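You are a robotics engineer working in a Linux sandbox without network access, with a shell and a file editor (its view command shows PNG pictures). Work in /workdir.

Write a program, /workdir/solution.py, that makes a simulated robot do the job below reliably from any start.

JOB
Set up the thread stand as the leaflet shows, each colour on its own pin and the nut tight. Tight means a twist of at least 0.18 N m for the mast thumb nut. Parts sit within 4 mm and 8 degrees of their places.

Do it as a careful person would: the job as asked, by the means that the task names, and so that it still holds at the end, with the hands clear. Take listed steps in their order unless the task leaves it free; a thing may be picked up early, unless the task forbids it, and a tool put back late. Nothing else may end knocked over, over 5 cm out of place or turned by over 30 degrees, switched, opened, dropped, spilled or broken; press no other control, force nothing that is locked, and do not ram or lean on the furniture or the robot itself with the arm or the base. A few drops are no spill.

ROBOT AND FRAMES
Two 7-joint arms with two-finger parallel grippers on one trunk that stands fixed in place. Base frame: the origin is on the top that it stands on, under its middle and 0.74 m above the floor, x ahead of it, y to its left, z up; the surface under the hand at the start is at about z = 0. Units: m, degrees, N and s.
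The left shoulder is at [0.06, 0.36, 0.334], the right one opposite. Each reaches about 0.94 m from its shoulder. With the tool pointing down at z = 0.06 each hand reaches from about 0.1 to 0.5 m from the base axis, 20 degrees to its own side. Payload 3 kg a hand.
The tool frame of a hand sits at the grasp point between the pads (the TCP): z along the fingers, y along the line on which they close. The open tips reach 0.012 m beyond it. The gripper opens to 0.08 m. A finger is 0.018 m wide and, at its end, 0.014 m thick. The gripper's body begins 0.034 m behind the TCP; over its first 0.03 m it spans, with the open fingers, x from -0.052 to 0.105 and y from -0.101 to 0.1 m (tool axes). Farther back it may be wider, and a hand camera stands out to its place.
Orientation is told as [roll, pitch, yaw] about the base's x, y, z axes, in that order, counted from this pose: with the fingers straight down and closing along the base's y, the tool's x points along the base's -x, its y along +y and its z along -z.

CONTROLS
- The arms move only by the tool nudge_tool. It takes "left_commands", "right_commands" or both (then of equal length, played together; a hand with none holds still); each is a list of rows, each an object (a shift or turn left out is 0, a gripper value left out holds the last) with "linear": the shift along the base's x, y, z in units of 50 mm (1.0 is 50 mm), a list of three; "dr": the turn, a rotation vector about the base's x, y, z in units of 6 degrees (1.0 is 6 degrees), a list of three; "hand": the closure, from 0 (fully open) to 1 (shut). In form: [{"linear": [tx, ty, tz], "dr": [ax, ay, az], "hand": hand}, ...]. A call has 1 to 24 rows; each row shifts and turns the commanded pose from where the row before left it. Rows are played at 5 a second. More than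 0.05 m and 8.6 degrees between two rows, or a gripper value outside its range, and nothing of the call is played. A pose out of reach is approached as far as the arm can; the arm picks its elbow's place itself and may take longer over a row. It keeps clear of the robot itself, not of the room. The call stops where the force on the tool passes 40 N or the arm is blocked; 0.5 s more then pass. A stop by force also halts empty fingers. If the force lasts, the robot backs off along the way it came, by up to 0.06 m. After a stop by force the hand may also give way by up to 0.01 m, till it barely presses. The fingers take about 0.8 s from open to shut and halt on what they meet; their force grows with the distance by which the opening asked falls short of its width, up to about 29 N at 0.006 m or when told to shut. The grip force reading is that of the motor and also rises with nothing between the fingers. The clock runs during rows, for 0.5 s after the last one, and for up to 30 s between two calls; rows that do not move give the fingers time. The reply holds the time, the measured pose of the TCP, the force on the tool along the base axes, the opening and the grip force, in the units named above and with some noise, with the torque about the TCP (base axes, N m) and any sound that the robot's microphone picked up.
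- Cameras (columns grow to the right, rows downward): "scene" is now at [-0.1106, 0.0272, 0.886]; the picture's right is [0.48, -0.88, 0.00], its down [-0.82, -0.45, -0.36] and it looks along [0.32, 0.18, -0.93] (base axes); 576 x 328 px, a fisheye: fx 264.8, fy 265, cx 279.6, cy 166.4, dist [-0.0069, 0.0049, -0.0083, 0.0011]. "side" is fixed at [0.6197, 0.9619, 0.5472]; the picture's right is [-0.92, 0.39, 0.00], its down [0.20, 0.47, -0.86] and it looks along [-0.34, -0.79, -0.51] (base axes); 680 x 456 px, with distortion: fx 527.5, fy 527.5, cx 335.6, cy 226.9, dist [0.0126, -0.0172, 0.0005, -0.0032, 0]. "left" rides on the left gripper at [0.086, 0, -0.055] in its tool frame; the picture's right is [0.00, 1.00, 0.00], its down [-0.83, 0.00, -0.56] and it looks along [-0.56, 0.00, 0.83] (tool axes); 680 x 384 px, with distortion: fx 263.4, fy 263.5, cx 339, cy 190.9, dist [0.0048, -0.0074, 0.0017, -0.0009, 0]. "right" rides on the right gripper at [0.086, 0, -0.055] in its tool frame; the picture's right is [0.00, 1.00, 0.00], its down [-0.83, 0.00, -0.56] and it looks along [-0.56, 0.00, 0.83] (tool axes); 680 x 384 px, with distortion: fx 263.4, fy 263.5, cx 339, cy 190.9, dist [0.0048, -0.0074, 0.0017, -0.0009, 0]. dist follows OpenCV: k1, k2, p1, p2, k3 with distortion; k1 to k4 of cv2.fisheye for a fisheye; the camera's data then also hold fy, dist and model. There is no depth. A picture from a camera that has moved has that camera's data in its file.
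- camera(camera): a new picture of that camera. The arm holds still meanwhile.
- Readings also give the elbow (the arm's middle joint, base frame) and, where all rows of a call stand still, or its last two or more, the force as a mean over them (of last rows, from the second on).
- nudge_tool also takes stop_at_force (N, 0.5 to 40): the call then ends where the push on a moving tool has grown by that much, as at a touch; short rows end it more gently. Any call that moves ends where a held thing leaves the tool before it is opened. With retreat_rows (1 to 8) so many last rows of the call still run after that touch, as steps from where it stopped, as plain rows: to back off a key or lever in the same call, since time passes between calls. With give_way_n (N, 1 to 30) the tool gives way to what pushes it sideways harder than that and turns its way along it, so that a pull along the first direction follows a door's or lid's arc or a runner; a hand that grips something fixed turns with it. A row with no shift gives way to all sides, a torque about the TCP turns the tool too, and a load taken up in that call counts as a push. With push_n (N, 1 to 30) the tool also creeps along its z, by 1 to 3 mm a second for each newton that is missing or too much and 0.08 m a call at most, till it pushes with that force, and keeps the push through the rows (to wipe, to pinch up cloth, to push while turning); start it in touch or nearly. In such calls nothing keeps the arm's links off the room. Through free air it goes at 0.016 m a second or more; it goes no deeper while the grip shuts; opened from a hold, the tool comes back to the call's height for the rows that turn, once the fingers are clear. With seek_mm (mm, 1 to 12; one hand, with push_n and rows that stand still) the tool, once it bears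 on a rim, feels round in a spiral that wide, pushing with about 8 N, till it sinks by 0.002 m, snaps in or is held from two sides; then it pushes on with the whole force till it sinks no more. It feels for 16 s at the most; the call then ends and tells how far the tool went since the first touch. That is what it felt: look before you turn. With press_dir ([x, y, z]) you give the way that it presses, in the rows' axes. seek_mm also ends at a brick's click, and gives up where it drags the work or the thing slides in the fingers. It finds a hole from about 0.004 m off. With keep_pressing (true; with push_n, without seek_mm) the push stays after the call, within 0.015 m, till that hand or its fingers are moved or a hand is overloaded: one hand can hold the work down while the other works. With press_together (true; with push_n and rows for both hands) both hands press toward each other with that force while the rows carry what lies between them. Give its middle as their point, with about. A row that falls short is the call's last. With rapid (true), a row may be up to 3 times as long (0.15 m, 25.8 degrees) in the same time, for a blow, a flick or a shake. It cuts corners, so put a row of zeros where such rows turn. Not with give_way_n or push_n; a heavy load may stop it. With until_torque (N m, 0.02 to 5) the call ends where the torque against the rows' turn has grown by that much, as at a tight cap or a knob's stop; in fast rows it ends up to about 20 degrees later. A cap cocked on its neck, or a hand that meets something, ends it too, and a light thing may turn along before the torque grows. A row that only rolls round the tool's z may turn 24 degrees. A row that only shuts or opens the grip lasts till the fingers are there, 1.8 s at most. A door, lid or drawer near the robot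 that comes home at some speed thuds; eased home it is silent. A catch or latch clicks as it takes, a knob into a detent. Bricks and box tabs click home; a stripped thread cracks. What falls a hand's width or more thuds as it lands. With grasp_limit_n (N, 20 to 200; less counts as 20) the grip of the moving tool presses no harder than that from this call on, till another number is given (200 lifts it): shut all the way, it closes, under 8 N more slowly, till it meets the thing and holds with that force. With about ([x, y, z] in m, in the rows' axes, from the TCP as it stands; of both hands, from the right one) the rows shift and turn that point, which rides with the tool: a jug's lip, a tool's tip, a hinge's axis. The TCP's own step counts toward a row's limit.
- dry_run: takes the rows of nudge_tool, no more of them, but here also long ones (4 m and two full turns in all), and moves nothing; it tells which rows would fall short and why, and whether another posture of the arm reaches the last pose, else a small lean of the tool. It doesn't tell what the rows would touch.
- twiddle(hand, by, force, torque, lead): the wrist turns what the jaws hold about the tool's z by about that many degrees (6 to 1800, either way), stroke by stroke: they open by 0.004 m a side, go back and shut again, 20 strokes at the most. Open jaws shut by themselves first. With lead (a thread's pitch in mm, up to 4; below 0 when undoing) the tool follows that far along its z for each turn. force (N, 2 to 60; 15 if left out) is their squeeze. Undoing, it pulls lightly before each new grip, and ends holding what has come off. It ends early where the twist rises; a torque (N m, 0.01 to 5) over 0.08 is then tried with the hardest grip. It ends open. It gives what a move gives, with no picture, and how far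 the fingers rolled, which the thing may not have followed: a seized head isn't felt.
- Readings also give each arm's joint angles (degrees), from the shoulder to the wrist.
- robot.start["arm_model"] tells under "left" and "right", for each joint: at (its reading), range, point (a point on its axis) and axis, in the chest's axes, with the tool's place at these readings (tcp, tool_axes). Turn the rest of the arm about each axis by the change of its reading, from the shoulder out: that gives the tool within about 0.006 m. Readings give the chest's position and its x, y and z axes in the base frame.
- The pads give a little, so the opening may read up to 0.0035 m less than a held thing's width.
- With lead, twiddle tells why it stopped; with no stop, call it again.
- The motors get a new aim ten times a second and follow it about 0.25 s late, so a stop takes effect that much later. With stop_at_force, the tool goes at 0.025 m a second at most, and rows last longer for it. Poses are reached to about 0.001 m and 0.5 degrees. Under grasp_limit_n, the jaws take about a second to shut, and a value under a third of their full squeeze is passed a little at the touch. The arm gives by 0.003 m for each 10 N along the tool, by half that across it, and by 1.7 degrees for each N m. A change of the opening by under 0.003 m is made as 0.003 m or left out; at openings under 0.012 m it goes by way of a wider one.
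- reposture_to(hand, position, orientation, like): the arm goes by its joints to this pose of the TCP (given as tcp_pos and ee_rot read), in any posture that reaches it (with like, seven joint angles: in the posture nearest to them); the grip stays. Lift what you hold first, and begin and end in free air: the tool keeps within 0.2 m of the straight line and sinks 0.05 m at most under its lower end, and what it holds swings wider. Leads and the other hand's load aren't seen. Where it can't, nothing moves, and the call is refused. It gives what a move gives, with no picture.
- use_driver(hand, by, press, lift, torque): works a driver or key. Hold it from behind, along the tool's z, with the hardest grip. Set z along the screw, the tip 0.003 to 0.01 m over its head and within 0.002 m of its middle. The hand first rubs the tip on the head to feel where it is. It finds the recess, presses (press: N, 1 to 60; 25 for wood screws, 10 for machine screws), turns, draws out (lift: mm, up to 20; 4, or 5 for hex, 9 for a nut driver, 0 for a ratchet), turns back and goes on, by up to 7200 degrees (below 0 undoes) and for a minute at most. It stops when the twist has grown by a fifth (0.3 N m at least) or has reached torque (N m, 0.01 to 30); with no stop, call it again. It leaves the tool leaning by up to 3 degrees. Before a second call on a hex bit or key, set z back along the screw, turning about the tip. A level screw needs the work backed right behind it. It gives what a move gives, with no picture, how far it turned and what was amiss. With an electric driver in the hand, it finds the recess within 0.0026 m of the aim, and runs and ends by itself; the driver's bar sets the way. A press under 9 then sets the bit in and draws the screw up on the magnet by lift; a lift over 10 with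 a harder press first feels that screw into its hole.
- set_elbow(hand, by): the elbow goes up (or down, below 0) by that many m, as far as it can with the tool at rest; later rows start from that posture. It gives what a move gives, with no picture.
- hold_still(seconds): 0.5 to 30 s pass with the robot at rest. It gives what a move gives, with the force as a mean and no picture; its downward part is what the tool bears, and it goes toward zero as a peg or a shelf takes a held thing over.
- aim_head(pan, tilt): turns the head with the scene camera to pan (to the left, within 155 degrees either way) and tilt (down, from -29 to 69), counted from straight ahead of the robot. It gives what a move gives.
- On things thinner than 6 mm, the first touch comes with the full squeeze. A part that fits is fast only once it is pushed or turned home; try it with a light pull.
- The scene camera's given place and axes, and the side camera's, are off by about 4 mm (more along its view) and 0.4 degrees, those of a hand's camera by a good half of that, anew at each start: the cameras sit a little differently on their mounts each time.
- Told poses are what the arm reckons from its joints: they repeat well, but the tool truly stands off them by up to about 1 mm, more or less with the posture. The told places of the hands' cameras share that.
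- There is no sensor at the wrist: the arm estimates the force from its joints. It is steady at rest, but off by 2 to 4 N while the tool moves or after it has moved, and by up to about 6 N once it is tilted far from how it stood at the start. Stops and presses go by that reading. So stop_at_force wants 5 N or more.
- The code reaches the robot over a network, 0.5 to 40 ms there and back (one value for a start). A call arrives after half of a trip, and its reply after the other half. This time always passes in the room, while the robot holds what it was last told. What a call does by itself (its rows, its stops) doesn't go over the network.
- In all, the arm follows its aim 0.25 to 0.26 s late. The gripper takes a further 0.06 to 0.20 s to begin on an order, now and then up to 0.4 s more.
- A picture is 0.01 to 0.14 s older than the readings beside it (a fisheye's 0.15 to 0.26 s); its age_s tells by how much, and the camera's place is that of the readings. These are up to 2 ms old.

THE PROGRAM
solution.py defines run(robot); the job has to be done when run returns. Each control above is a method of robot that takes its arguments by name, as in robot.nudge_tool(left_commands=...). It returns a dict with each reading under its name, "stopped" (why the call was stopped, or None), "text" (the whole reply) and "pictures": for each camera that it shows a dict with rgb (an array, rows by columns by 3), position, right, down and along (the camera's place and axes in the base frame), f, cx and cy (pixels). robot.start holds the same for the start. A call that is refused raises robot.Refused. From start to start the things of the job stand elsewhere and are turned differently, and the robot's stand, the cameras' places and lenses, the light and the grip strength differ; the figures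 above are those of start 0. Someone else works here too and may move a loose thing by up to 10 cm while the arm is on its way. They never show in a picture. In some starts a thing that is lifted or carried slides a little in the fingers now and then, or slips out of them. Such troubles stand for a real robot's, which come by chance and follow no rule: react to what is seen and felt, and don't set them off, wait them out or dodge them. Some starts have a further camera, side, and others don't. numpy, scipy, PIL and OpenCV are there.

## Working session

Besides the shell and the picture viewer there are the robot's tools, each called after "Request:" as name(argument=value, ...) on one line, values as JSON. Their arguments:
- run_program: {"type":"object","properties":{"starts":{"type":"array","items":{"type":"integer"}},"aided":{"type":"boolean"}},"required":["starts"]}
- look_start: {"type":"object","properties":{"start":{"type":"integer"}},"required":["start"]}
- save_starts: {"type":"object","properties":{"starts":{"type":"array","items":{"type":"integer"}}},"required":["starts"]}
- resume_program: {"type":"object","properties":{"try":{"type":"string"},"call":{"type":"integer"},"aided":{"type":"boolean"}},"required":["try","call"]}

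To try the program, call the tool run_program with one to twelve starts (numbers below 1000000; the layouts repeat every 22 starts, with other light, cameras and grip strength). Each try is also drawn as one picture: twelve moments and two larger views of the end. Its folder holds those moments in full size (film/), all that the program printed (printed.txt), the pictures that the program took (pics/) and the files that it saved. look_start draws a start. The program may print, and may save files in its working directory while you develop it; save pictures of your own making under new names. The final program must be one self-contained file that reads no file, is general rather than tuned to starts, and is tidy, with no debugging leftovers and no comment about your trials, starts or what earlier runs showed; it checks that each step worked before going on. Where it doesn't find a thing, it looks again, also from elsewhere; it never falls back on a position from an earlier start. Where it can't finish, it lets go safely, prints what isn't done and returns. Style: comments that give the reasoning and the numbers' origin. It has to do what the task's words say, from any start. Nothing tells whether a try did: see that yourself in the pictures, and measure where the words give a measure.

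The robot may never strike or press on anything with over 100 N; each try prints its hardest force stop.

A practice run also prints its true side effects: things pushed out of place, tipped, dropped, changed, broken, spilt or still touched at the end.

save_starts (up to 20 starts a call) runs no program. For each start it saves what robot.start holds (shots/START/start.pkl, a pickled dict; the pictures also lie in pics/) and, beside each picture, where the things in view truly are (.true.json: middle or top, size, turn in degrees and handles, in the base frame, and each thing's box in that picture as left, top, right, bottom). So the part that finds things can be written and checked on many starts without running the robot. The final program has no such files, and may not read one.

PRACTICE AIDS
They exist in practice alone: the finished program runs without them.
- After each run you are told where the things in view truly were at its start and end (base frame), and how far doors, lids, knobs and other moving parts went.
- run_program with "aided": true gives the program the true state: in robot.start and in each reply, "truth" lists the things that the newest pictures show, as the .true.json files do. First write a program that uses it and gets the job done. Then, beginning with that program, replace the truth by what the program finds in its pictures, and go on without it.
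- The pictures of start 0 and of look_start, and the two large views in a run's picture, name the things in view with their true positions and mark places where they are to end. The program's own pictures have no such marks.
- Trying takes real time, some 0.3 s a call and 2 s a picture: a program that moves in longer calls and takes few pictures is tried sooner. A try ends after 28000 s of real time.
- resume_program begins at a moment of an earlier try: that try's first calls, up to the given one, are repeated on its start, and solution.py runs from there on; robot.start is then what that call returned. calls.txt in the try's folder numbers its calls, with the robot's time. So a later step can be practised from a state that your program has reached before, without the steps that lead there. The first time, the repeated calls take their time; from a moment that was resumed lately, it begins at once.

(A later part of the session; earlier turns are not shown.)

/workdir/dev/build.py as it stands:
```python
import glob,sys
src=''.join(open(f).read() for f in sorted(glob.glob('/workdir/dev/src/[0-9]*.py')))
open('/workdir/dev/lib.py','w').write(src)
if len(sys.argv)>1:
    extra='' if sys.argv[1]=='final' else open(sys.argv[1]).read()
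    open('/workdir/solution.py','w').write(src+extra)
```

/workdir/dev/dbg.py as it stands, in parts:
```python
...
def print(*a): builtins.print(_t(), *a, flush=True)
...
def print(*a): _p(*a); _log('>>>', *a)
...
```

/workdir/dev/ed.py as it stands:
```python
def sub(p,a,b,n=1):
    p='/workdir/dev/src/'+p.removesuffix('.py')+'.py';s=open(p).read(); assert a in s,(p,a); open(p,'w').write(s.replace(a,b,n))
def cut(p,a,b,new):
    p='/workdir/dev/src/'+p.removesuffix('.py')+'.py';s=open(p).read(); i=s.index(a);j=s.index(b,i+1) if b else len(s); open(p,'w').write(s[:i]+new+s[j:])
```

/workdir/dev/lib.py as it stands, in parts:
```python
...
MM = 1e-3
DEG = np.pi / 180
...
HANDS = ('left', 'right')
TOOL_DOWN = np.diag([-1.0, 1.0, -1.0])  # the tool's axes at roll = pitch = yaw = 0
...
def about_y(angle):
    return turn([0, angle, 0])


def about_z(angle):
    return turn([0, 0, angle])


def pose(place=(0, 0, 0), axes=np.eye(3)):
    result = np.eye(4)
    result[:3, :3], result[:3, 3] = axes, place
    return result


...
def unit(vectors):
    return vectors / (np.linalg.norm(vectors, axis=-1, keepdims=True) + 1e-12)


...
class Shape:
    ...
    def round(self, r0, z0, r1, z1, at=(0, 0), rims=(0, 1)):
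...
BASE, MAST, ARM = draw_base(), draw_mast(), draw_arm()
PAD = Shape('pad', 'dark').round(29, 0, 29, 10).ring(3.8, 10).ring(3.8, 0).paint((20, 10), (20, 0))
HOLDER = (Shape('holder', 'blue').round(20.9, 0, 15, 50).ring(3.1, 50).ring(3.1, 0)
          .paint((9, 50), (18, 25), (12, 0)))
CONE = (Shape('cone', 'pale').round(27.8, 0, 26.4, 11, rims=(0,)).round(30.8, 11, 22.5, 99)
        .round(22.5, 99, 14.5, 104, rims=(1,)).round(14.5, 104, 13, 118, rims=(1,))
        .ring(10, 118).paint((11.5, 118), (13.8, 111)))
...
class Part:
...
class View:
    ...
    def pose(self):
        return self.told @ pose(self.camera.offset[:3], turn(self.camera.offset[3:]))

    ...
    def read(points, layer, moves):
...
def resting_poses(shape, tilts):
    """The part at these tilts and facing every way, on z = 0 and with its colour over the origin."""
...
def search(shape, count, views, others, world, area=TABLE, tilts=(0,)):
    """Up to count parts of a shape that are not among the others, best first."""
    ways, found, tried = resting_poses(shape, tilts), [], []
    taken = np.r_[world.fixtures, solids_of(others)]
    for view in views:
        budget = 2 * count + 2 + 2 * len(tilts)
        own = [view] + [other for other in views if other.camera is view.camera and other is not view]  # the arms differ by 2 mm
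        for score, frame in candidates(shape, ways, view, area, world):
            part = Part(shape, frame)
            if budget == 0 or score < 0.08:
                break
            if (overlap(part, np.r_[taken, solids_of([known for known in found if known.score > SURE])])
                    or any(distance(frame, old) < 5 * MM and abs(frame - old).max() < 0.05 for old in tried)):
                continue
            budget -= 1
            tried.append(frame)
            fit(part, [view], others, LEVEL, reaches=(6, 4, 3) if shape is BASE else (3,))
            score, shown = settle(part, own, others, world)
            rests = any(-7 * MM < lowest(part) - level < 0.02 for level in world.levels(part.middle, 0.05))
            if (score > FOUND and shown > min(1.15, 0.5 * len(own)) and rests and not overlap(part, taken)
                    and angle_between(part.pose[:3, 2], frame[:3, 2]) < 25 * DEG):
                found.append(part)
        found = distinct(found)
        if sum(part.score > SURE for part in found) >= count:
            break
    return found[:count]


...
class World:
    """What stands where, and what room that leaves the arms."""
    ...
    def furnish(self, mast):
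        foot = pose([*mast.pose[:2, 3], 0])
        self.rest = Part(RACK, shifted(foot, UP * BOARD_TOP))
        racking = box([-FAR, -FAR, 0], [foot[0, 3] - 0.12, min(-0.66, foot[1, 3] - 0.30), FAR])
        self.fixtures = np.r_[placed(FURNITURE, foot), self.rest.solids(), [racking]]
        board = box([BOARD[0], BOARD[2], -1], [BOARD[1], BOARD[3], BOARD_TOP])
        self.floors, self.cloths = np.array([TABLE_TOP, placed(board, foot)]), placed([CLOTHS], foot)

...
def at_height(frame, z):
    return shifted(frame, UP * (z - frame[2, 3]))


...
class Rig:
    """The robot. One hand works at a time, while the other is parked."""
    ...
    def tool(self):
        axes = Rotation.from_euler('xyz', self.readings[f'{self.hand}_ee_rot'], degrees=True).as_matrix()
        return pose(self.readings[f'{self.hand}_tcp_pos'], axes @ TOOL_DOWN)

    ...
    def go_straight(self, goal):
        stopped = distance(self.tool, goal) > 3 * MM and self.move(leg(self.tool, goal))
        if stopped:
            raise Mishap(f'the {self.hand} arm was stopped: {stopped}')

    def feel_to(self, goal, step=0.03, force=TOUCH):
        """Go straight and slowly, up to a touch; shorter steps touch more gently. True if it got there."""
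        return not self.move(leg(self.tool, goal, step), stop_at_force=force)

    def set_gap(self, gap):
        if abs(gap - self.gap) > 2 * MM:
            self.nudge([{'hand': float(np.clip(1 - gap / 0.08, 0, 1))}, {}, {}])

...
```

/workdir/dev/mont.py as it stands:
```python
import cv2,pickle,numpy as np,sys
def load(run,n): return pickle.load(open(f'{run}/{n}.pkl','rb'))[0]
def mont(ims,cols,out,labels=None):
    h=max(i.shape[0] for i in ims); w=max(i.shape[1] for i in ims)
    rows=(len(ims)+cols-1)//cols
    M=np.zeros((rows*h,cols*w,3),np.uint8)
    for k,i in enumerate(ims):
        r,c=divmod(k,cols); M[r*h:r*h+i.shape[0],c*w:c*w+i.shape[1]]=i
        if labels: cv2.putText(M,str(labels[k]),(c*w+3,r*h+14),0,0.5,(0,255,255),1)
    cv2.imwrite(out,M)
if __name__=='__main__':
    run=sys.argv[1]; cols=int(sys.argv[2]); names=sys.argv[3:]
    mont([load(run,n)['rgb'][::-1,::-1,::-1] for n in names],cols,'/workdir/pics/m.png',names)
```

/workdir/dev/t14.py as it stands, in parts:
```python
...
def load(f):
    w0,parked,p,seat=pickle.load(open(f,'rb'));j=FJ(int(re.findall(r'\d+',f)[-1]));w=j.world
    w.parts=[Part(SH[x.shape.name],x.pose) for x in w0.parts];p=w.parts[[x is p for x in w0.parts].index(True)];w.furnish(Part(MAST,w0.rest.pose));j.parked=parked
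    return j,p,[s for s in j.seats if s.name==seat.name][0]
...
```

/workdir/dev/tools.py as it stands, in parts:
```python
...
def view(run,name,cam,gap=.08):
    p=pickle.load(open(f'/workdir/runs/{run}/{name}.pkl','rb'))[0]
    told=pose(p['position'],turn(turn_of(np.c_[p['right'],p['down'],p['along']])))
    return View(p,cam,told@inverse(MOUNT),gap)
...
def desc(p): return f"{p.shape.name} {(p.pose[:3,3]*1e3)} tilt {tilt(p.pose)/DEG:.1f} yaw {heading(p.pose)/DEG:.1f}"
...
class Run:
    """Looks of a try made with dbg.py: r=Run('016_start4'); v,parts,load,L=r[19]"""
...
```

View /workdir/pics/m.png

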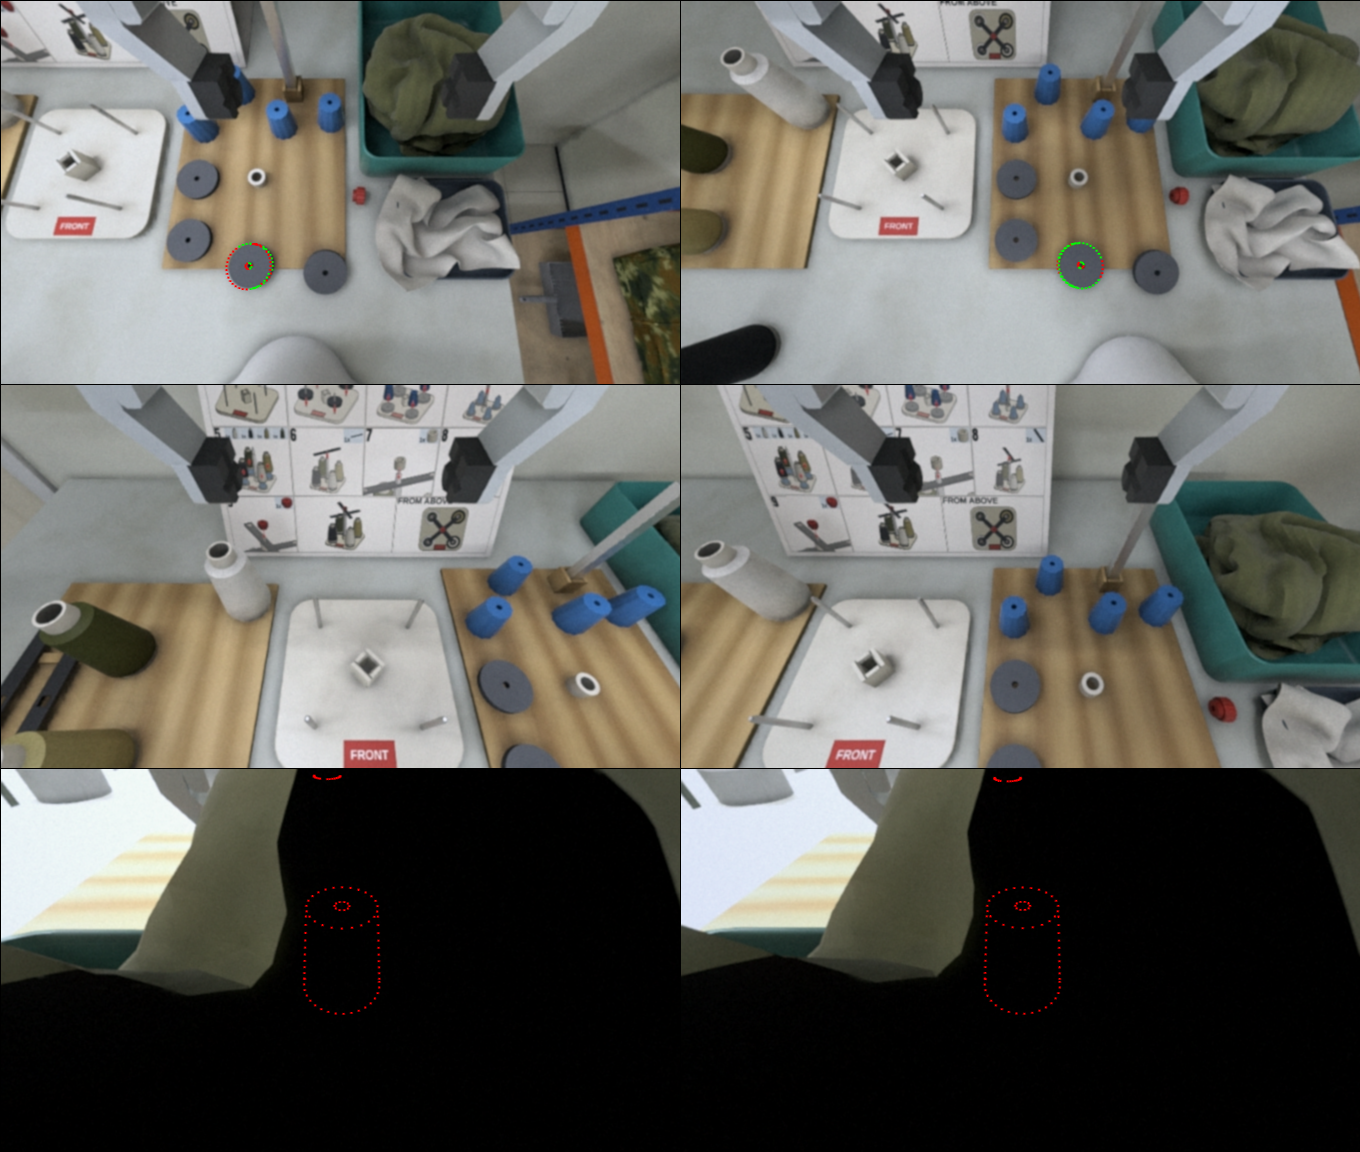

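```bash
cd /workdir/dev; cat >> tools.py <<'EOF'
def world_of(r,n):
    """World as it was at look n of a Run."""
    s=int(r.dir.split('start')[-1]);w=World(pickle.load(open(f'/workdir/shots/{s%22}/start.pkl','rb')))
    first=next(k for k in sorted(r.L) if any(a=='mast' for a,_,_ in r.L[k]['parts']))
    w.furnish([Part(MAST,p) for a,p,_ in r.L[first]['parts'] if a=='mast'][0]);w.parts=r[n][1];return w
def calibrated(r,ns):
    vs=[r[n][0] for n in ns]
    for h in HANDS: r.cams[h].offset=[l for l in r.L.values() if l['hand']==h][-1]['offset'].copy()
    return vs
EOF
cat > /tmp/a.py <<'EOF'
from tools import *
import lib
r=Run('024_start69');w=world_of(r,29);vs=calibrated(r,[1,2,3,7,8,9,4,5,6,10,11,12])
w.parts=[p for p in w.parts if p.shape in (BASE,MAST,CONE,HOLDER,ARM)]
old=lib.settle
def st(p,*a):
    b=desc(p);s=old(p,*a);print('  ',b,'->',desc(p),np.round(s,2)*100);return s
lib.settle=st
for p in lib.search(PAD,4,vs,w.parts,w): print(desc(p),p.score)
EOF
PYTHONPATH=$PYTHONPATH:. python3 /tmp/a.py | sed 's/np.float64//g' | cut -c1-170
```

```text
   pad [ 221.3 -302.7    5.1] tilt 0.1 yaw 0.1 -> pad [ 221.3 -298.8    9. ] tilt 0.0 yaw 0.1 [ 99. 100.]
   pad [ 254.4 -214.8    5.2] tilt 0.1 yaw 0.0 -> pad [ 254.3 -212.     8.7] tilt 0.0 yaw -0.0 [ 95. 136.]
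   pad [ 342.5 -215.1    5.2] tilt 0.1 yaw 0.0 -> pad [ 341.5 -212.3    8.6] tilt 0.0 yaw 0.0 [ 98. 225.]
   pad [277.1 266.8   5.2] tilt 0.0 yaw 0.0 -> pad [278.  271.8  -0.2] tilt 0.0 yaw 0.0 [ 13. 315.]
   pad [524. 285.   5.] tilt 0.0 yaw 0.0 -> pad [514.6 281.3   9. ] tilt 0.0 yaw -0.0 [  7. 400.]
   pad [461. 270.   5.] tilt 0.0 yaw 0.0 -> pad [454.5 276.8   1.1] tilt 0.0 yaw 0.1 [  7. 406.]
   pad [ 524. -108.    5.] tilt 0.0 yaw 0.0 -> pad [ 522.2 -114.4    7.2] tilt 44.8 yaw -2.9 [ 33. 300.]
   pad [243.7 296.6   4.9] tilt 0.0 yaw 0.0 -> pad [244.4 297.3   2.2] tilt 0.0 yaw -0.0 [ 30. 244.]
   pad [242.2 326.6   4.1] tilt 0.1 yaw 0.1 -> pad [239.3 327.1   0.9] tilt 0.0 yaw 0.1 [ 25. 248.]
   pad [494. 294.   5.] tilt 0.0 yaw 0.0 -> pad [481.9 293.1  -3.3] tilt 56.7 yaw -1.1 [ 56. 400.]
   pad [ 483.3 -333.3    5.4] tilt 0.1 yaw -0.0 -> pad [ 479.7 -328.1    9.2] tilt 0.0 yaw -0.0 [ 31. 172.]
   pad [467. 297.   5.] tilt 0.0 yaw 0.0 -> pad [465.8 301.    0.2] tilt 0.0 yaw -0.0 [  5. 371.]
   pad [427.6 225.4   5. ] tilt 0.0 yaw 0.0 -> pad [424.5 223.7   0.8] tilt 0.0 yaw 0.1 [  4. 275.]
   pad [464. 492.   5.] tilt 0.0 yaw 0.0 -> pad [456.7 498.3   9. ] tilt 0.0 yaw 0.0 [  0. 500.]
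   pad [84.5 65.1  5. ] tilt 0.0 yaw -0.0 -> pad [87.1 68.6  9. ] tilt 0.0 yaw -0.0 [ 0. 65.]
   pad [305.5 347.6   4.7] tilt 0.1 yaw -0.0 -> pad [305.7 344.3   7.9] tilt 0.0 yaw -0.3 [ 33. 338.]
   pad [306.1 324.4   5.1] tilt 0.1 yaw 0.0 -> pad [305.  326.7   8.3] tilt 0.0 yaw -0.1 [ 28. 361.]
   pad [524. 504.   5.] tilt 0.0 yaw 0.0 -> pad [516.7 505.8   9. ] tilt 0.0 yaw 0.0 [  0. 500.]
   pad [242.9 348.2   4.3] tilt 0.0 yaw -0.0 -> pad [242.9 350.    2.5] tilt 0.0 yaw -0.1 [ 23. 260.]
   pad [392.6 347.7   4.5] tilt 0.1 yaw -0.0 -> pad [395.2 346.4  -0.4] tilt 0.0 yaw -0.0 [ 32. 341.]
   pad [497. 102.   5.] tilt 0.0 yaw 0.0 -> pad [509.3  96.2   0.6] tilt 0.0 yaw -0.0 [  9. 264.]
   pad [243.3 359.7   4.2] tilt 0.0 yaw -0.0 -> pad [244.4 356.8  -0.2] tilt 0.0 yaw -0.0 [ 35. 245.]
   pad [470. 495.   5.] tilt 0.0 yaw 0.0 -> pad [472.9 506.3   1. ] tilt 0.0 yaw 0.0 [  0. 500.]
   pad [551. 555.   5.] tilt 0.0 yaw 0.0 -> pad [540.4 551.1   8.7] tilt 0.0 yaw -0.0 [  2. 500.]
   pad [464. 711.   5.] tilt 0.0 yaw 0.0 -> pad [466.7 703.4   0.9] tilt 0.0 yaw -0.0 [  3. 300.]
   pad [428. 150.   5.] tilt 0.0 yaw 0.0 -> pad [422.6 158.4   9.2] tilt 0.0 yaw 0.0 [  4. 395.]
   pad [527. 726.   5.] tilt 0.0 yaw 0.0 -> pad [525.8 722.    9. ] tilt 0.0 yaw 0.0 [  0. 300.]
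   pad [527. 330.   5.] tilt 0.0 yaw 0.0 -> pad [514.3 330.7   9. ] tilt 0.0 yaw -0.0 [  7. 400.]
   pad [470. 342.   5.] tilt 0.0 yaw 0.0 -> pad [464.4 336.2   0.8] tilt 0.0 yaw -0.0 [  6. 393.]
   pad [470. 735.   5.] tilt 0.0 yaw 0.0 -> pad [476.5 749.3   1.1] tilt 0.0 yaw 0.0 [  1. 300.]
   pad [560. 276.   5.] tilt 0.0 yaw 0.0 -> pad [548.9 267.6   1. ] tilt 0.0 yaw -0.0 [  0. 433.]
   pad [304.9 342.8   4.9] tilt 0.0 yaw 0.0 -> pad [305.6 344.1   7.7] tilt 0.0 yaw -0.1 [ 33. 335.]
   pad [393.8 340.3   5.2] tilt 0.1 yaw -0.0 -> pad [394.5 341.    1.6] tilt 0.0 yaw -0.1 [ 32. 290.]
   pad [470. 714.   5.] tilt 0.0 yaw 0.0 -> pad [467.5 704.6   9. ] tilt 0.0 yaw -0.0 [  3. 300.]
   pad [411.9 360.    4.7] tilt 0.1 yaw 0.0 -> pad [410.  356.4  -2.7] tilt 0.0 yaw -0.1 [ 21. 379.]
   pad [410. 183.   5.] tilt 0.0 yaw 0.0 -> pad [409.3 174.    0.5] tilt 0.0 yaw 0.1 [  4. 349.]
   pad [ 212.3 -399.4    5.3] tilt 0.1 yaw -0.0 -> pad [ 213.1 -398.8    6.9] tilt 15.2 yaw -0.2 [ 92. 300.]
   pad [ 470. -204.    5.] tilt 0.0 yaw 0.0 -> pad [ 477.4 -205.4    8. ] tilt 0.0 yaw 0.1 [ 19. 342.]
   pad [ 554. -675.    5.] tilt 0.0 yaw 0.0 -> pad [ 567.8 -679.4    0.7] tilt 0.0 yaw -0.0 [ 12. 300.]
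   pad [ 464. -231.    5.] tilt 0.0 yaw 0.0 -> pad [ 464.1 -230.6    9.6] tilt 0.0 yaw 0.0 [  5. 261.]
   pad [ 481.4 -398.2    4.8] tilt 0.1 yaw 0.0 -> pad [ 477.7 -397.7    9.6] tilt 0.0 yaw 0.0 [ 25. 320.]
   pad [ 560. -681.    5.] tilt 0.0 yaw 0.0 -> pad [ 570.1 -681.5    1.3] tilt 0.0 yaw 0.0 [ 14. 300.]
   pad [ 481.  -358.4    4.9] tilt 0.1 yaw -0.0 -> pad [ 481.5 -359.3    8.4] tilt 0.0 yaw -0.2 [ 25. 428.]
   pad [418.1  83.9   5. ] tilt 0.1 yaw -0.0 -> pad [421.8  86.6   1.8] tilt 0.0 yaw -0.0 [ 13. 400.]
   pad [ 519.4 -294.6    5.2] tilt 0.0 yaw 0.0 -> pad [ 525.5 -291.9   -0.8] tilt 0.0 yaw 0.1 [ 10. 355.]
   pad [ 456.1 -306.3    5.2] tilt 0.0 yaw 0.0 -> pad [ 458.7 -305.2    8. ] tilt 0.0 yaw 0.2 [ 14. 427.]
   pad [ 270.4 -398.7    5.5] tilt 0.0 yaw -0.1 -> pad [ 270.3 -398.4    8.7] tilt 0.0 yaw -0.0 [ 15. 424.]
   pad [ 385.1 -400.2    4.9] tilt 0.0 yaw 0.0 -> pad [ 383.5 -400.1    9.1] tilt 0.0 yaw 0.0 [ 13. 596.]
   pad [ 530. -426.    5.] tilt 0.0 yaw 0.0 -> pad [ 538.5 -427.     0.6] tilt 0.0 yaw -0.0 [ 11. 435.]
   pad [ 460.3 -200.9    3.6] tilt 0.0 yaw 0.0 -> pad [ 452.7 -198.8    8.9] tilt 0.0 yaw 0.1 [ 12. 252.]
   pad [ 479.1 -309.2    5.3] tilt 0.1 yaw 0.0 -> pad [ 471.8 -309.7   12.6] tilt 0.0 yaw -0.3 [  7. 472.]
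   pad [ 467. -414.    5.] tilt 0.0 yaw 0.0 -> pad [ 461.6 -418.6    0.6] tilt 0.0 yaw 0.0 [ 19. 216.]
   pad [321.8 224.9   5.3] tilt 0.1 yaw -0.0 -> pad [320.1 219.4   9.2] tilt 0.0 yaw -0.0 [ 15. 258.]
   pad [ 494.1 -202.6    4.1] tilt 0.1 yaw 0.0 -> pad [ 505.6 -204.9    0.3] tilt 35.4 yaw 3.2 [ 23. 371.]
   pad [467.7  65.3   5. ] tilt 0.0 yaw -0.0 -> pad [476.3  67.5   0.1] tilt 0.0 yaw 0.0 [  8. 394.]
   pad [ 584. -423.    5.] tilt 0.0 yaw 0.0 -> pad [ 585.3 -427.4    2.9] tilt 0.0 yaw -0.0 [  8. 387.]
   pad [ 99.4 173.7   5. ] tilt 0.0 yaw 0.0 -> pad [ 98.5 176.9   1. ] tilt 0.0 yaw 0.0 [ 0. 35.]
   pad [ 469.5 -304.4    4.9] tilt 0.0 yaw 0.0 -> pad [ 460.9 -304.8    8.1] tilt 0.0 yaw 0.0 [ 16. 433.]
   pad [ 327.8 -308.9    4.7] tilt 0.0 yaw -0.0 -> pad [ 325.3 -306.6    9. ] tilt 0.0 yaw 0.1 [ 12. 600.]
   pad [ 541.9 -339.4    5. ] tilt 0.0 yaw -0.0 -> pad [ 544.3 -343.5    1.6] tilt 0.0 yaw -0.1 [ 11. 420.]
   pad [277.2 307.3   5. ] tilt 0.0 yaw 0.0 -> pad [273.4 289.2  16. ] tilt 0.0 yaw -0.0 [34. 43.]
   pad [464. 168.   5.] tilt 0.0 yaw 0.0 -> pad [459.8 159.1   8.9] tilt 0.0 yaw 0.0 [  6. 123.]
   pad [426.3 347.3   5. ] tilt 0.0 yaw -0.0 -> pad [410.8 334.4  16. ] tilt 0.0 yaw -0.0 [39. 49.]
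   pad [449.4 254.7   5. ] tilt 0.0 yaw -0.0 -> pad [441.9 242.7  14.9] tilt 12.5 yaw -0.5 [ 10. 286.]
   pad [328.3 328.7   5.2] tilt 0.3 yaw -0.1 -> pad [329.4 321.7   6.3] tilt 16.3 yaw 0.3 [ 38. 125.]
   pad [334.8 291.2   5.3] tilt 0.1 yaw 0.0 -> pad [333.1 287.8   9.2] tilt 0.0 yaw 0.1 [ 18. 138.]
   pad [242.7 364.1   5.1] tilt 0.1 yaw -0.0 -> pad [242.8 358.6   3.2] tilt 18.3 yaw -0.9 [38. 67.]
   pad [497. 192.   5.] tilt 0.0 yaw 0.0 -> pad [503.2 190.1   9.2] tilt 0.0 yaw 0.0 [ 6. 83.]
   pad [470. 195.   5.] tilt 0.0 yaw 0.0 -> pad [479.  201.3   1. ] tilt 0.0 yaw -0.0 [  5. 159.]
   pad [ 474.6 -322.3    5.1] tilt 0.0 yaw -0.0 -> pad [ 477.3 -325.9    7.7] tilt 0.0 yaw -0.0 [ 14. 403.]
   pad [ 486.8 -404.3    4.9] tilt 0.1 yaw 0.0 -> pad [ 477.6 -397.8    9.6] tilt 0.0 yaw 0.0 [ 25. 319.]
   pad [ 83.6 159.1   5. ] tilt 0.0 yaw 0.0 -> pad [ 85.1 157.1   9. ] tilt 0.0 yaw 0.0 [0. 0.]
   pad [416.4 134.5   5. ] tilt 0.1 yaw 0.0 -> pad [420.3 132.7   8.6] tilt 0.0 yaw 0.0 [  6. 343.]
   pad [284.5 344.9   5.3] tilt 0.2 yaw 0.0 -> pad [284.4 346.1   7.3] tilt 0.0 yaw 0.1 [ 23. 313.]
   pad [290.9 321.5   4.9] tilt 0.1 yaw -0.1 -> pad [294.  327.5   8.3] tilt 0.0 yaw 0.0 [ 34. 344.]
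   pad [343.8 362.6   4.8] tilt 0.0 yaw -0.1 -> pad [341.4 355.8  -1.3] tilt 0.0 yaw 0.1 [ 29. 365.]
   pad [397.7 294.5   4.9] tilt 0.1 yaw 0.0 -> pad [398.2 295.2   0. ] tilt 0.0 yaw 0.0 [ 18. 288.]
   pad [402.6 358.8   5. ] tilt 0.0 yaw -0.0 -> pad [402.3 356.8  -1.7] tilt 0.0 yaw -0.1 [ 25. 383.]
   pad [287.1 359.6   4.7] tilt 0.0 yaw -0.0 -> pad [290.3 356.3  -1.7] tilt 0.0 yaw -0.1 [ 25. 351.]
   pad [299.8 362.3   5. ] tilt 0.1 yaw 0.1 -> pad [306.2 356.   -1.4] tilt 0.0 yaw -0.1 [ 29. 369.]
   pad [394.7 190.1   5. ] tilt 0.1 yaw -0.0 -> pad [401.5 191.1   0.9] tilt 0.0 yaw 0.0 [  3. 317.]
   pad [579.6 576.5   4.9] tilt 0.1 yaw 0.0 -> pad [584.1 577.3   0.7] tilt 0.0 yaw -0.0 [ 10. 500.]
   pad [467.4 362.2   4.8] tilt 0.0 yaw -0.0 -> pad [467.5 361.4  -1.9] tilt 0.0 yaw -0.1 [ 14. 484.]
   pad [389.5 576.1   5. ] tilt 0.0 yaw 0.0 -> pad [391.3 576.4   0.7] tilt 0.0 yaw -0.0 [ 15. 481.]
   pad [419. 222.   5.] tilt 0.0 yaw 0.0 -> pad [409.6 228.3   8.5] tilt 0.0 yaw 0.0 [  5. 191.]
   pad [388.9 324.4   5.5] tilt 0.0 yaw -0.0 -> pad [394.2 327.6   0.9] tilt 0.0 yaw 0.1 [ 30. 278.]
   pad [273.1 324.3   4.7] tilt 0.1 yaw -0.0 -> pad [273.4 324.5   7.1] tilt 0.0 yaw -0.0 [ 22. 288.]
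   pad [512.8 131.5   4.7] tilt 0.1 yaw 0.0 -> pad [502.9 138.9  16.1] tilt 0.0 yaw 0.0 [ 17. 397.]
   pad [319.8 240.8   5.3] tilt 0.1 yaw -0.0 -> pad [320.4 238.6   2.6] tilt 0.0 yaw -0.0 [ 15. 545.]
   pad [340.5 374.7   4.8] tilt 0.1 yaw -0.0 -> pad [336.6 371.6   6.7] tilt 0.0 yaw -0.0 [  9. 423.]
   pad [245.9 179.5   5. ] tilt 0.0 yaw -0.0 -> pad [244.8 181.9   9.1] tilt 0.0 yaw -0.0 [ 23. 207.]
   pad [382.5 375.    4.7] tilt 0.1 yaw -0.0 -> pad [384.  376.1   0.2] tilt 0.0 yaw 0.1 [ 10. 427.]
   pad [372.1 375.3   4.8] tilt 0.1 yaw -0.0 -> pad [372.5 372.9   7.4] tilt 0.0 yaw 0.0 [  9. 437.]
   pad [ 465.6 -162.1    5.2] tilt 0.2 yaw 0.1 -> pad [ 465.1 -156.6    8.8] tilt 0.0 yaw 0.2 [ 12. 264.]
   pad [281.3 378.6   5. ] tilt 0.1 yaw -0.0 -> pad [281.3 373.4  12.5] tilt 0.0 yaw 0.0 [ 11. 466.]
   pad [509.2  88.7   5. ] tilt 0.0 yaw -0.0 -> pad [516.3  93.6   1. ] tilt 0.0 yaw 0.0 [ 13. 289.]
   pad [420.  320.9   5. ] tilt 0.0 yaw -0.0 -> pad [411.8 328.6   1. ] tilt 0.0 yaw -0.0 [ 18. 292.]
   pad [ 484.7 -344.4    5.2] tilt 0.1 yaw -0.0 -> pad [ 481.3 -338.4    8.9] tilt 0.0 yaw -0.1 [ 28. 161.]
   pad [265.  274.3   5. ] tilt 0.0 yaw 0.0 -> pad [264.7 270.5   9.3] tilt 0.0 yaw -0.0 [ 14. 301.]
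   pad [361.4 328.3   5.1] tilt 0.1 yaw -0.0 -> pad [360.9 326.9   8.4] tilt 0.0 yaw -0.0 [ 21. 348.]
   pad [289.3 327.7   4.9] tilt 0.1 yaw -0.0 -> pad [294.1 330.6   2.2] tilt 0.0 yaw -0.0 [ 30. 283.]
   pad [322.8 231.5   5. ] tilt 0.0 yaw 0.0 -> pad [321.8 235.5   0.5] tilt 0.0 yaw 0.0 [ 15. 539.]
   pad [ 481.7 -229.6    5.5] tilt 0.1 yaw 0.0 -> pad [ 478.4 -226.8    9.1] tilt 0.0 yaw 0.1 [ 16. 185.]
   pad [ 515.7 -356.4    4.9] tilt 0.0 yaw 0.0 -> pad [ 518.6 -354.9    1. ] tilt 0.0 yaw -0.0 [ 10. 116.]
   pad [388.6 358.4   4.8] tilt 0.1 yaw 0.0 -> pad [392.2 356.8  -1.5] tilt 0.0 yaw -0.0 [ 31. 371.]
   pad [ 406.5 -280.6    5.2] tilt 0.2 yaw -0.0 -> pad [ 409.3 -273.1    9. ] tilt 0.0 yaw -0.0 [ 14. 174.]
   pad [ 379.6 -198.5    4.8] tilt 0.1 yaw -0.0 -> pad [ 375.8 -196.5    8.1] tilt 0.0 yaw -0.1 [ 15. 259.]
   pad [ 469.3 -198.1    4.8] tilt 0.1 yaw 0.0 -> pad [ 465.5 -192.1    8.6] tilt 0.0 yaw 0.1 [ 16. 271.]
   pad [417.4 366.2   5. ] tilt 0.0 yaw 0.0 -> pad [403.7 367.4   9. ] tilt 0.0 yaw -0.0 [10. 63.]
   pad [319.2 321.8   4.8] tilt 0.0 yaw -0.0 -> pad [322.7 318.1   9.1] tilt 0.0 yaw -0.1 [ 29. 114.]
   pad [ 490.9 -419.1    4.7] tilt 0.2 yaw -0.0 -> pad [ 477.9 -417.3    7.1] tilt 0.0 yaw -0.0 [ 17. 327.]
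   pad [424.4 358.1   5. ] tilt 0.0 yaw -0.0 -> pad [410.8 334.4  16. ] tilt 0.0 yaw -0.0 [39. 49.]
   pad [ 478.4 -326.2    6.3] tilt 0.0 yaw -0.1 -> pad [ 477.2 -326.     7.9] tilt 0.0 yaw -0.1 [ 14. 404.]
   pad [319.2 263.5   5.8] tilt 0.2 yaw -0.0 -> pad [318.1 254.   16.2] tilt 5.6 yaw -0.0 [ 20. 197.]
   pad [320.2 268.4   6.1] tilt 0.1 yaw 0.0 -> pad [318.9 259.8  16.2] tilt 0.0 yaw -0.0 [ 20. 195.]
   pad [263. 312.   5.] tilt 0.0 yaw 0.0 -> pad [254.6 312.8   9. ] tilt 0.0 yaw 0.0 [49. 42.]
   pad [ 488.7 -357.9    4.6] tilt 0.2 yaw -0.1 -> pad [ 483.2 -358.1    8.9] tilt 0.0 yaw -0.1 [ 29. 430.]
   pad [360.  363.6   4.6] tilt 0.1 yaw 0.0 -> pad [351.1 342.9  16.6] tilt 18.6 yaw -0.9 [ 26. 158.]
   pad [415.5 336.2   5. ] tilt 0.0 yaw -0.0 -> pad [408.7 321.   16. ] tilt 0.0 yaw -0.0 [22. 26.]
   pad [443.3 388.8   5. ] tilt 0.1 yaw -0.0 -> pad [441.7 385.2   1. ] tilt 0.0 yaw -0.0 [ 10. 104.]
   pad [ 542.6 -411.4    4.9] tilt 0.0 yaw -0.0 -> pad [ 548.5 -419.6   -0.2] tilt 0.0 yaw -0.0 [ 14. 412.]
   pad [ 490.2 -393.8    4.5] tilt 0.2 yaw 0.0 -> pad [ 487.7 -397.4   -5.2] tilt 3.5 yaw 0.1 [ 25. 335.]
   pad [ 276.4 -448.6    4. ] tilt 0.3 yaw -0.1 -> pad [ 277.2 -451.8   -1.3] tilt 0.0 yaw -0.1 [ 14. 434.]
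   pad [ 541.8 -342.9    5. ] tilt 0.0 yaw -0.0 -> pad [ 545.  -347.2    1.6] tilt 0.0 yaw -0.0 [ 12. 405.]
   pad [ 337.7 -320.9    4.9] tilt 0.1 yaw 0.0 -> pad [ 331.6 -314.8   14. ] tilt 0.0 yaw -0.1 [ 10. 600.]
   pad [ 632.5 -420.7    5. ] tilt 0.0 yaw 0.0 -> pad [ 642.7 -427.3    0.4] tilt 0.0 yaw -0.0 [ 12. 343.]
   pad [ 364.6 -271.1    4.6] tilt 0.0 yaw 0.0 -> pad [ 362.2 -270.9   10. ] tilt 0.0 yaw 0.1 [  8. 600.]
   pad [ 467.9 -366.6    5. ] tilt 0.0 yaw -0.0 -> pad [ 462.5 -361.8    8.7] tilt 0.0 yaw 0.0 [ 12. 280.]
   pad [ 626.1 -297.2    4.9] tilt 0.1 yaw 0.0 -> pad [ 627.1 -296.5    1.2] tilt 0.0 yaw 0.0 [  9. 399.]
   pad [ 561.3 -291.7    5. ] tilt 0.1 yaw -0.0 -> pad [ 558.9 -291.9   -0.4] tilt 0.0 yaw -0.0 [ 10. 397.]
   pad [ 358.5 -298.3    4.8] tilt 0.1 yaw 0.0 -> pad [ 357.9 -301.6    8.3] tilt 0.0 yaw 0.1 [ 14. 600.]
   pad [ 385.5 -176.8    4.2] tilt 0.0 yaw 0.0 -> pad [ 384.9 -177.4    5.9] tilt 0.0 yaw -0.1 [ 16. 578.]
   pad [ 480.3 -205.     5.2] tilt 0.1 yaw -0.0 -> pad [ 477.9 -205.2    7.7] tilt 0.0 yaw -0.0 [ 20. 343.]
   pad [ 395.  -670.5    4.9] tilt 0.1 yaw 0.1 -> pad [ 396.3 -673.3    1.2] tilt 0.0 yaw 0.1 [ 11. 335.]
   pad [ 494.4 -352.1    4.3] tilt 0.2 yaw 0.0 -> pad [ 491.5 -354.     0.3] tilt 14.3 yaw -0.6 [ 26. 406.]
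   pad [ 591.8 -672.3    4.9] tilt 0.1 yaw 0.0 -> pad [ 599.9 -674.2    1.1] tilt 0.0 yaw 0.1 [ 17. 293.]
   pad [ 522.8 -289.3    5.4] tilt 0.0 yaw 0.0 -> pad [ 521.2 -287.7   -0.1] tilt 32.1 yaw 2.0 [ 17. 334.]
   pad [ 469.6 -358.2    4.8] tilt 0.1 yaw 0.0 -> pad [ 462.6 -361.8    8.7] tilt 0.0 yaw 0.0 [ 12. 280.]
   pad [ 469.5 -211.8    5.4] tilt 0.2 yaw -0.0 -> pad [ 476.8 -205.5    6. ] tilt 12.6 yaw -0.2 [ 18. 328.]
   pad [ 377.8 -399.9    4.9] tilt 0.0 yaw 0.0 -> pad [ 383.5 -399.9    9. ] tilt 0.0 yaw 0.0 [ 13. 596.]
   pad [ 281.3 -401.9    5. ] tilt 0.0 yaw -0.0 -> pad [ 281.  -399.3    9.9] tilt 0.0 yaw 0.0 [  9. 458.]
   pad [ 355.8 -399.6    4.9] tilt 0.0 yaw -0.0 -> pad [ 358.1 -399.5    9.8] tilt 0.0 yaw -0.0 [  9. 581.]
   pad [ 340.1 -178.4    4.6] tilt 0.1 yaw 0.0 -> pad [ 340.3 -180.2    8. ] tilt 0.0 yaw 0.0 [ 13. 600.]
   pad [ 488.7 -672.2    5.2] tilt 0.0 yaw 0.0 -> pad [ 486.4 -676.4    0.8] tilt 0.0 yaw 0.0 [  7. 300.]
pad [ 341.5 -212.3    8.6] tilt 0.0 yaw 0.0 0.9815722860756143
pad [ 254.3 -212.     8.7] tilt 0.0 yaw -0.0 0.9499252907203597
pad [ 213.1 -398.8    6.9] tilt 15.2 yaw -0.2 0.9227901718804511
```

```bash
cd /workdir/dev; python3 - <<'EOF'
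from ed import *
sub('4_search', "    ways, found, tried = resting_poses(shape, tilts), [], []", "    ways, found, tried = resting_poses(shape, tilts), [], {view.camera: [] for view in views}")
sub('4_search', "abs(frame - old).max() < 0.05 for old in tried)):", "abs(frame - old).max() < 0.05 for old in tried[view.camera])):")
sub('4_search', "            tried.append(frame)", "            tried[view.camera].append(frame)")
EOF
cat > /tmp/x.py <<'EOF'

def run(robot):
    np.set_printoptions(precision=1, suppress=True)
    rig = Rig(robot); rig.hand = 'right'
    M = np.array([0.483, -0.145, 0])
    rig.set_gap(0)
    def probe(name, at, direction, yaw, lean, far=0.08):
        axes = about_z(yaw*DEG) @ about_y(lean*DEG) @ TOOL_DOWN
        p = M + np.array(at)*MM
        rig.go_straight(at_height(rig.tool, 0.2)); rig.go_straight(pose([p[0], p[1], 0.2], axes))
        if not rig.feel_to(pose(p, axes)): print(name, 'blocked on the way down', (rig.tool[:3,3]-M)*1e3); return
        ok = rig.feel_to(pose(p + far*unit(np.array(direction)), axes), 0.003, 6)
        print(name, ok, (rig.tool[:3,3]-M)*1e3, rig.readings['right_ft_force'], rig.readings['right_wrist_torque'])
        rig.feel_to(pose(p, axes), force=20)
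    # hand long axis along y, leaning back towards the robot, so that only a finger can meet the tray
    probe('tray x-210', (-210, -95, 17), (0, -1, 0), 0, -20)
    probe('tray x-250', (-250, -95, 17), (0, -1, 0), 0, 0)
    probe('tray x-170', (-170, -95, 19), (0, -1, 0), 0, -45)
    probe('bin front low', (-175, -122, 19), (1, 0, 0), 0, -45)
    probe('bin corner low', (-175, -100, 19), (1, 0, 0), 0, -45)
    probe('bin side low', (-80, -65, 27), (0, -1, 0), -90, -45)
    rig.go_straight(at_height(rig.tool, 0.2))
EOF
python3 build.py /tmp/x.py; tail -1 ../runs/024_start66/calls.txt
```

```text
575 1165.8 s reposture_to
```

Request:
resume_program(try="024_start66", call=575)

```text
start 66: the program crashed; ended at 1172 s after 3 calls; force stops 0; side effects: none; picture: runs/027_start66/film.png
truly, at the start (base frame, m): thread stand base middle [0.348, 0.154, 0.045], turned -89.0 degrees; cone pad middle [0.229, -0.007, 0.013], turned 28.0 degrees; cone holder middle [0.42, -0.01, 0.033], turned -90.0 degrees; overlock cone middle [0.345, 0.332, 0.067], turned -94.0 degrees; cone pad middle [0.253, -0.1, 0.013], turned -90.0 degrees; cone holder middle [0.415, -0.09, 0.033], turned -90.0 degrees; overlock cone middle [0.296, 0.424, 0.067], turned 9.0 degrees; cone pad middle [0.138, -0.19, 0.005], turned -128.0 degrees; cone holder middle [0.466, -0.197, 0.033], turned -143.0 degrees; overlock cone middle [0.252, 0.338, 0.067], turned -94.0 degrees; cone pad middle [0.34, -0.012, 0.013], turned -90.0 degrees; cone holder middle [0.485, -0.06, 0.033], turned -90.0 degrees; overlock cone middle [0.403, 0.424, 0.067], turned -72.0 degrees; square mast middle [0.483, -0.145, 0.118], turned -90.0 degrees; thread guide arm middle [0.321, 0.522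, 0.018], turned -4.0 degrees; thread guide arm middle [0.324, 0.572, 0.018], turned -4.0 degrees
truly, at the end (base frame, m): thread stand base middle [0.348, 0.154, 0.045], turned -89.0 degrees; cone pad middle [0.291, 0.094, 0.019], turned 34.0 degrees; cone holder middle [0.292, 0.093, 0.049], turned -68.0 degrees; overlock cone middle [0.403, 0.213, 0.083], turned -103.0 degrees; cone pad middle [0.404, 0.213, 0.019], turned -98.0 degrees; cone holder middle [0.288, 0.211, 0.049], turned -69.0 degrees; overlock cone middle [0.407, 0.096, 0.083], turned -61.0 degrees; cone pad middle [0.408, 0.097, 0.019], turned -64.0 degrees; cone holder middle [0.408, 0.097, 0.049], turned -112.0 degrees; overlock cone middle [0.289, 0.209, 0.083], turned 47.0 degrees; cone pad middle [0.288, 0.21, 0.019], turned -68.0 degrees; cone holder middle [0.405, 0.213, 0.049], turned -61.0 degrees; overlock cone middle [0.292, 0.094, 0.083], turned 129.0 degrees; square mast middle [0.348, 0.154, 0.124], turned -43.0 degrees; thread guide arm middle [0.348, 0.154, 0.217], turned -133.0 degrees; thread guide arm middle [0.348, 0.154, 0.193], turned -43.0 degrees
Traceback (most recent call last):
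  File "solution.py", line 2028, in run
    probe('tray x-210', (-210, -95, 17), (0, -1, 0), 0, -20)
    ~~~~~^^^^^^^^^^^^^^^^^^^^^^^^^^^^^^^^^^^^^^^^^^^^^^^^^^^
  File "solution.py", line 2022, in probe
    rig.go_straight(at_height(rig.tool, 0.2)); rig.go_straight(pose([p[0], p[1], 0.2], axes))
                                               ~~~~~~~~~~~~~~~^^^^^^^^^^^^^^^^^^^^^^^^^^^^^^^
  File "solution.py", line 1342, in go_straight
    stopped = distance(self.tool, goal) > 3 * MM and self.move(leg(self.tool, goal))
                                                     ~~~~~~~~~^^^^^^^^^^^^^^^^^^^^^^
  File "solution.py", line 1338, in move
    raise Mishap(f'the {self.hand} arm fell short')
<run_path>.Mishap: the right arm fell short
```

```bash
cd /workdir/dev; python3 - <<'EOF'
s=open('/tmp/x.py').read()
a=s.index("    # hand long")
s=s[:a]+'''    rig.go_straight(pose([.38,-.3,.25], TOOL_DOWN))
    for args in [('tray x-210', (-210, -90, 19), (0, -1, 0), -90, -30), ('tray x-170', (-172, -90, 19), (0, -1, 0), -90, -45),
                 ('bin corner low', (-175, -104, 19), (1, 0, 0), -90, -45), ('bin side low', (-80, -60, 27), (0, -1, 0), -90, -45),
                 ('bin side high', (-80, -60, 70), (0, -1, 0), -90, -45)]:
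        try: probe(*args)
        except Mishap as e: print(args, e)
    rig.go_straight(at_height(rig.tool, 0.2))
'''
open('/tmp/x.py','w').write(s)
EOF
python3 build.py /tmp/x.py
```

```text
(no output)
```

Request:
resume_program(try="024_start66", call=575)

```text
start 66: the program ran to its end; ended at 1250 s after 23 calls; force stops 0; side effects: none; picture: runs/028_start66/film.png
truly, at the start (base frame, m): thread stand base middle [0.348, 0.154, 0.045], turned -89.0 degrees; cone pad middle [0.229, -0.007, 0.013], turned 28.0 degrees; cone holder middle [0.42, -0.01, 0.033], turned -90.0 degrees; overlock cone middle [0.345, 0.332, 0.067], turned -94.0 degrees; cone pad middle [0.253, -0.1, 0.013], turned -90.0 degrees; cone holder middle [0.415, -0.09, 0.033], turned -90.0 degrees; overlock cone middle [0.296, 0.424, 0.067], turned 9.0 degrees; cone pad middle [0.138, -0.19, 0.005], turned -128.0 degrees; cone holder middle [0.466, -0.197, 0.033], turned -143.0 degrees; overlock cone middle [0.252, 0.338, 0.067], turned -94.0 degrees; cone pad middle [0.34, -0.012, 0.013], turned -90.0 degrees; cone holder middle [0.485, -0.06, 0.033], turned -90.0 degrees; overlock cone middle [0.403, 0.424, 0.067], turned -72.0 degrees; square mast middle [0.483, -0.145, 0.118], turned -90.0 degrees; thread guide arm middle [0.321, 0.522, 0.018], turned -4.0 degrees; thread guide arm middle [0.324, 0.572, 0.018], turned -4.0 degrees
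truly, at the end (base frame, m): thread stand base middle [0.348, 0.154, 0.045], turned -89.0 degrees; cone pad middle [0.291, 0.094, 0.019], turned 34.0 degrees; overlock cone middle [0.403, 0.213, 0.083], turned -103.0 degrees; cone pad middle [0.404, 0.213, 0.019], turned -98.0 degrees; overlock cone middle [0.407, 0.096, 0.083], turned -61.0 degrees; cone pad middle [0.408, 0.097, 0.019], turned -64.0 degrees; overlock cone middle [0.289, 0.209, 0.083], turned 47.0 degrees; cone pad middle [0.288, 0.21, 0.019], turned -68.0 degrees; overlock cone middle [0.292, 0.094, 0.083], turned 129.0 degrees; square mast middle [0.348, 0.154, 0.124], turned -43.0 degrees; thread guide arm middle [0.348, 0.154, 0.217], turned -133.0 degrees; thread guide arm middle [0.348, 0.154, 0.193], turned -43.0 degrees; arm spacer middle [0.348, 0.154, 0.205], turned -95.0 degrees; mast thumb nut middle [0.348, 0.154, 0.228], turned 89.0 degrees; cone holder board middle [0.365, -0.1, 0.019], turned -90.0 degrees; olive t-shirt middle [0.481, -0.38, 0.049], its own corners (two of the hem, then the upper outer ends) [[0.511, -0.453, 0.006], [0.467, -0.364, 0.005], [0.599, -0.431, 0.016], [0.436, -0.45, 0.005]], the middle of its top edge [0.505, -0.292, 0.011], 10% lying open
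tray x-210 True [-210.3 -170.6   19.3] [1.6, 1.6, -1.6] [-0.23, -0.05, -0.26]
tray x-170 blocked on the way down [-172.4  -89.3   40.7]
bin corner low blocked on the way down [-175.4 -104.1   40.6]
bin side low blocked on the way down [-80.1 -59.4  40.5]
bin side high True [ -80.2 -140.4   70.4] [1.6, 0.5, -1.2] [-0.13, 0.14, -0.1]
```

```bash
cd /workdir/runs/028_start66; ls film | head -30; cat calls.txt | tail -24 | tr '\n' ';'
```

```text
00_1164s.png
01_1164s.png
02_1164s.png
03_1228s.png
04_1228s.png
05_1228s.png
06_1228s.png
07_1228s.png
08_1228s.png
09_1250s.png
10_1250s.png
11_1250s.png
575 1165.8 s reposture_to;576 1167.3 s nudge_tool;577 1170.4 s nudge_tool;578 1171.7 s nudge_tool;579 1175.2 s nudge_tool;580 1183.4 s nudge_tool;581 1188.3 s nudge_tool;582 1190.6 s nudge_tool;583 1194.8 s nudge_tool;584 1197.1 s nudge_tool;585 1198.4 s nudge_tool;586 1206.1 s nudge_tool;587 1208.2 s nudge_tool;588 1209.4 s nudge_tool;589 1217.0 s nudge_tool;590 1219.2 s nudge_tool;591 1220.9 s nudge_tool;592 1228.2 s nudge_tool;593 1230.3 s nudge_tool;594 1236.4 s nudge_tool;595 1241.3 s nudge_tool;596 1243.7 s nudge_tool;597 1247.8 s nudge_tool;598 1249.7 s nudge_tool;
```

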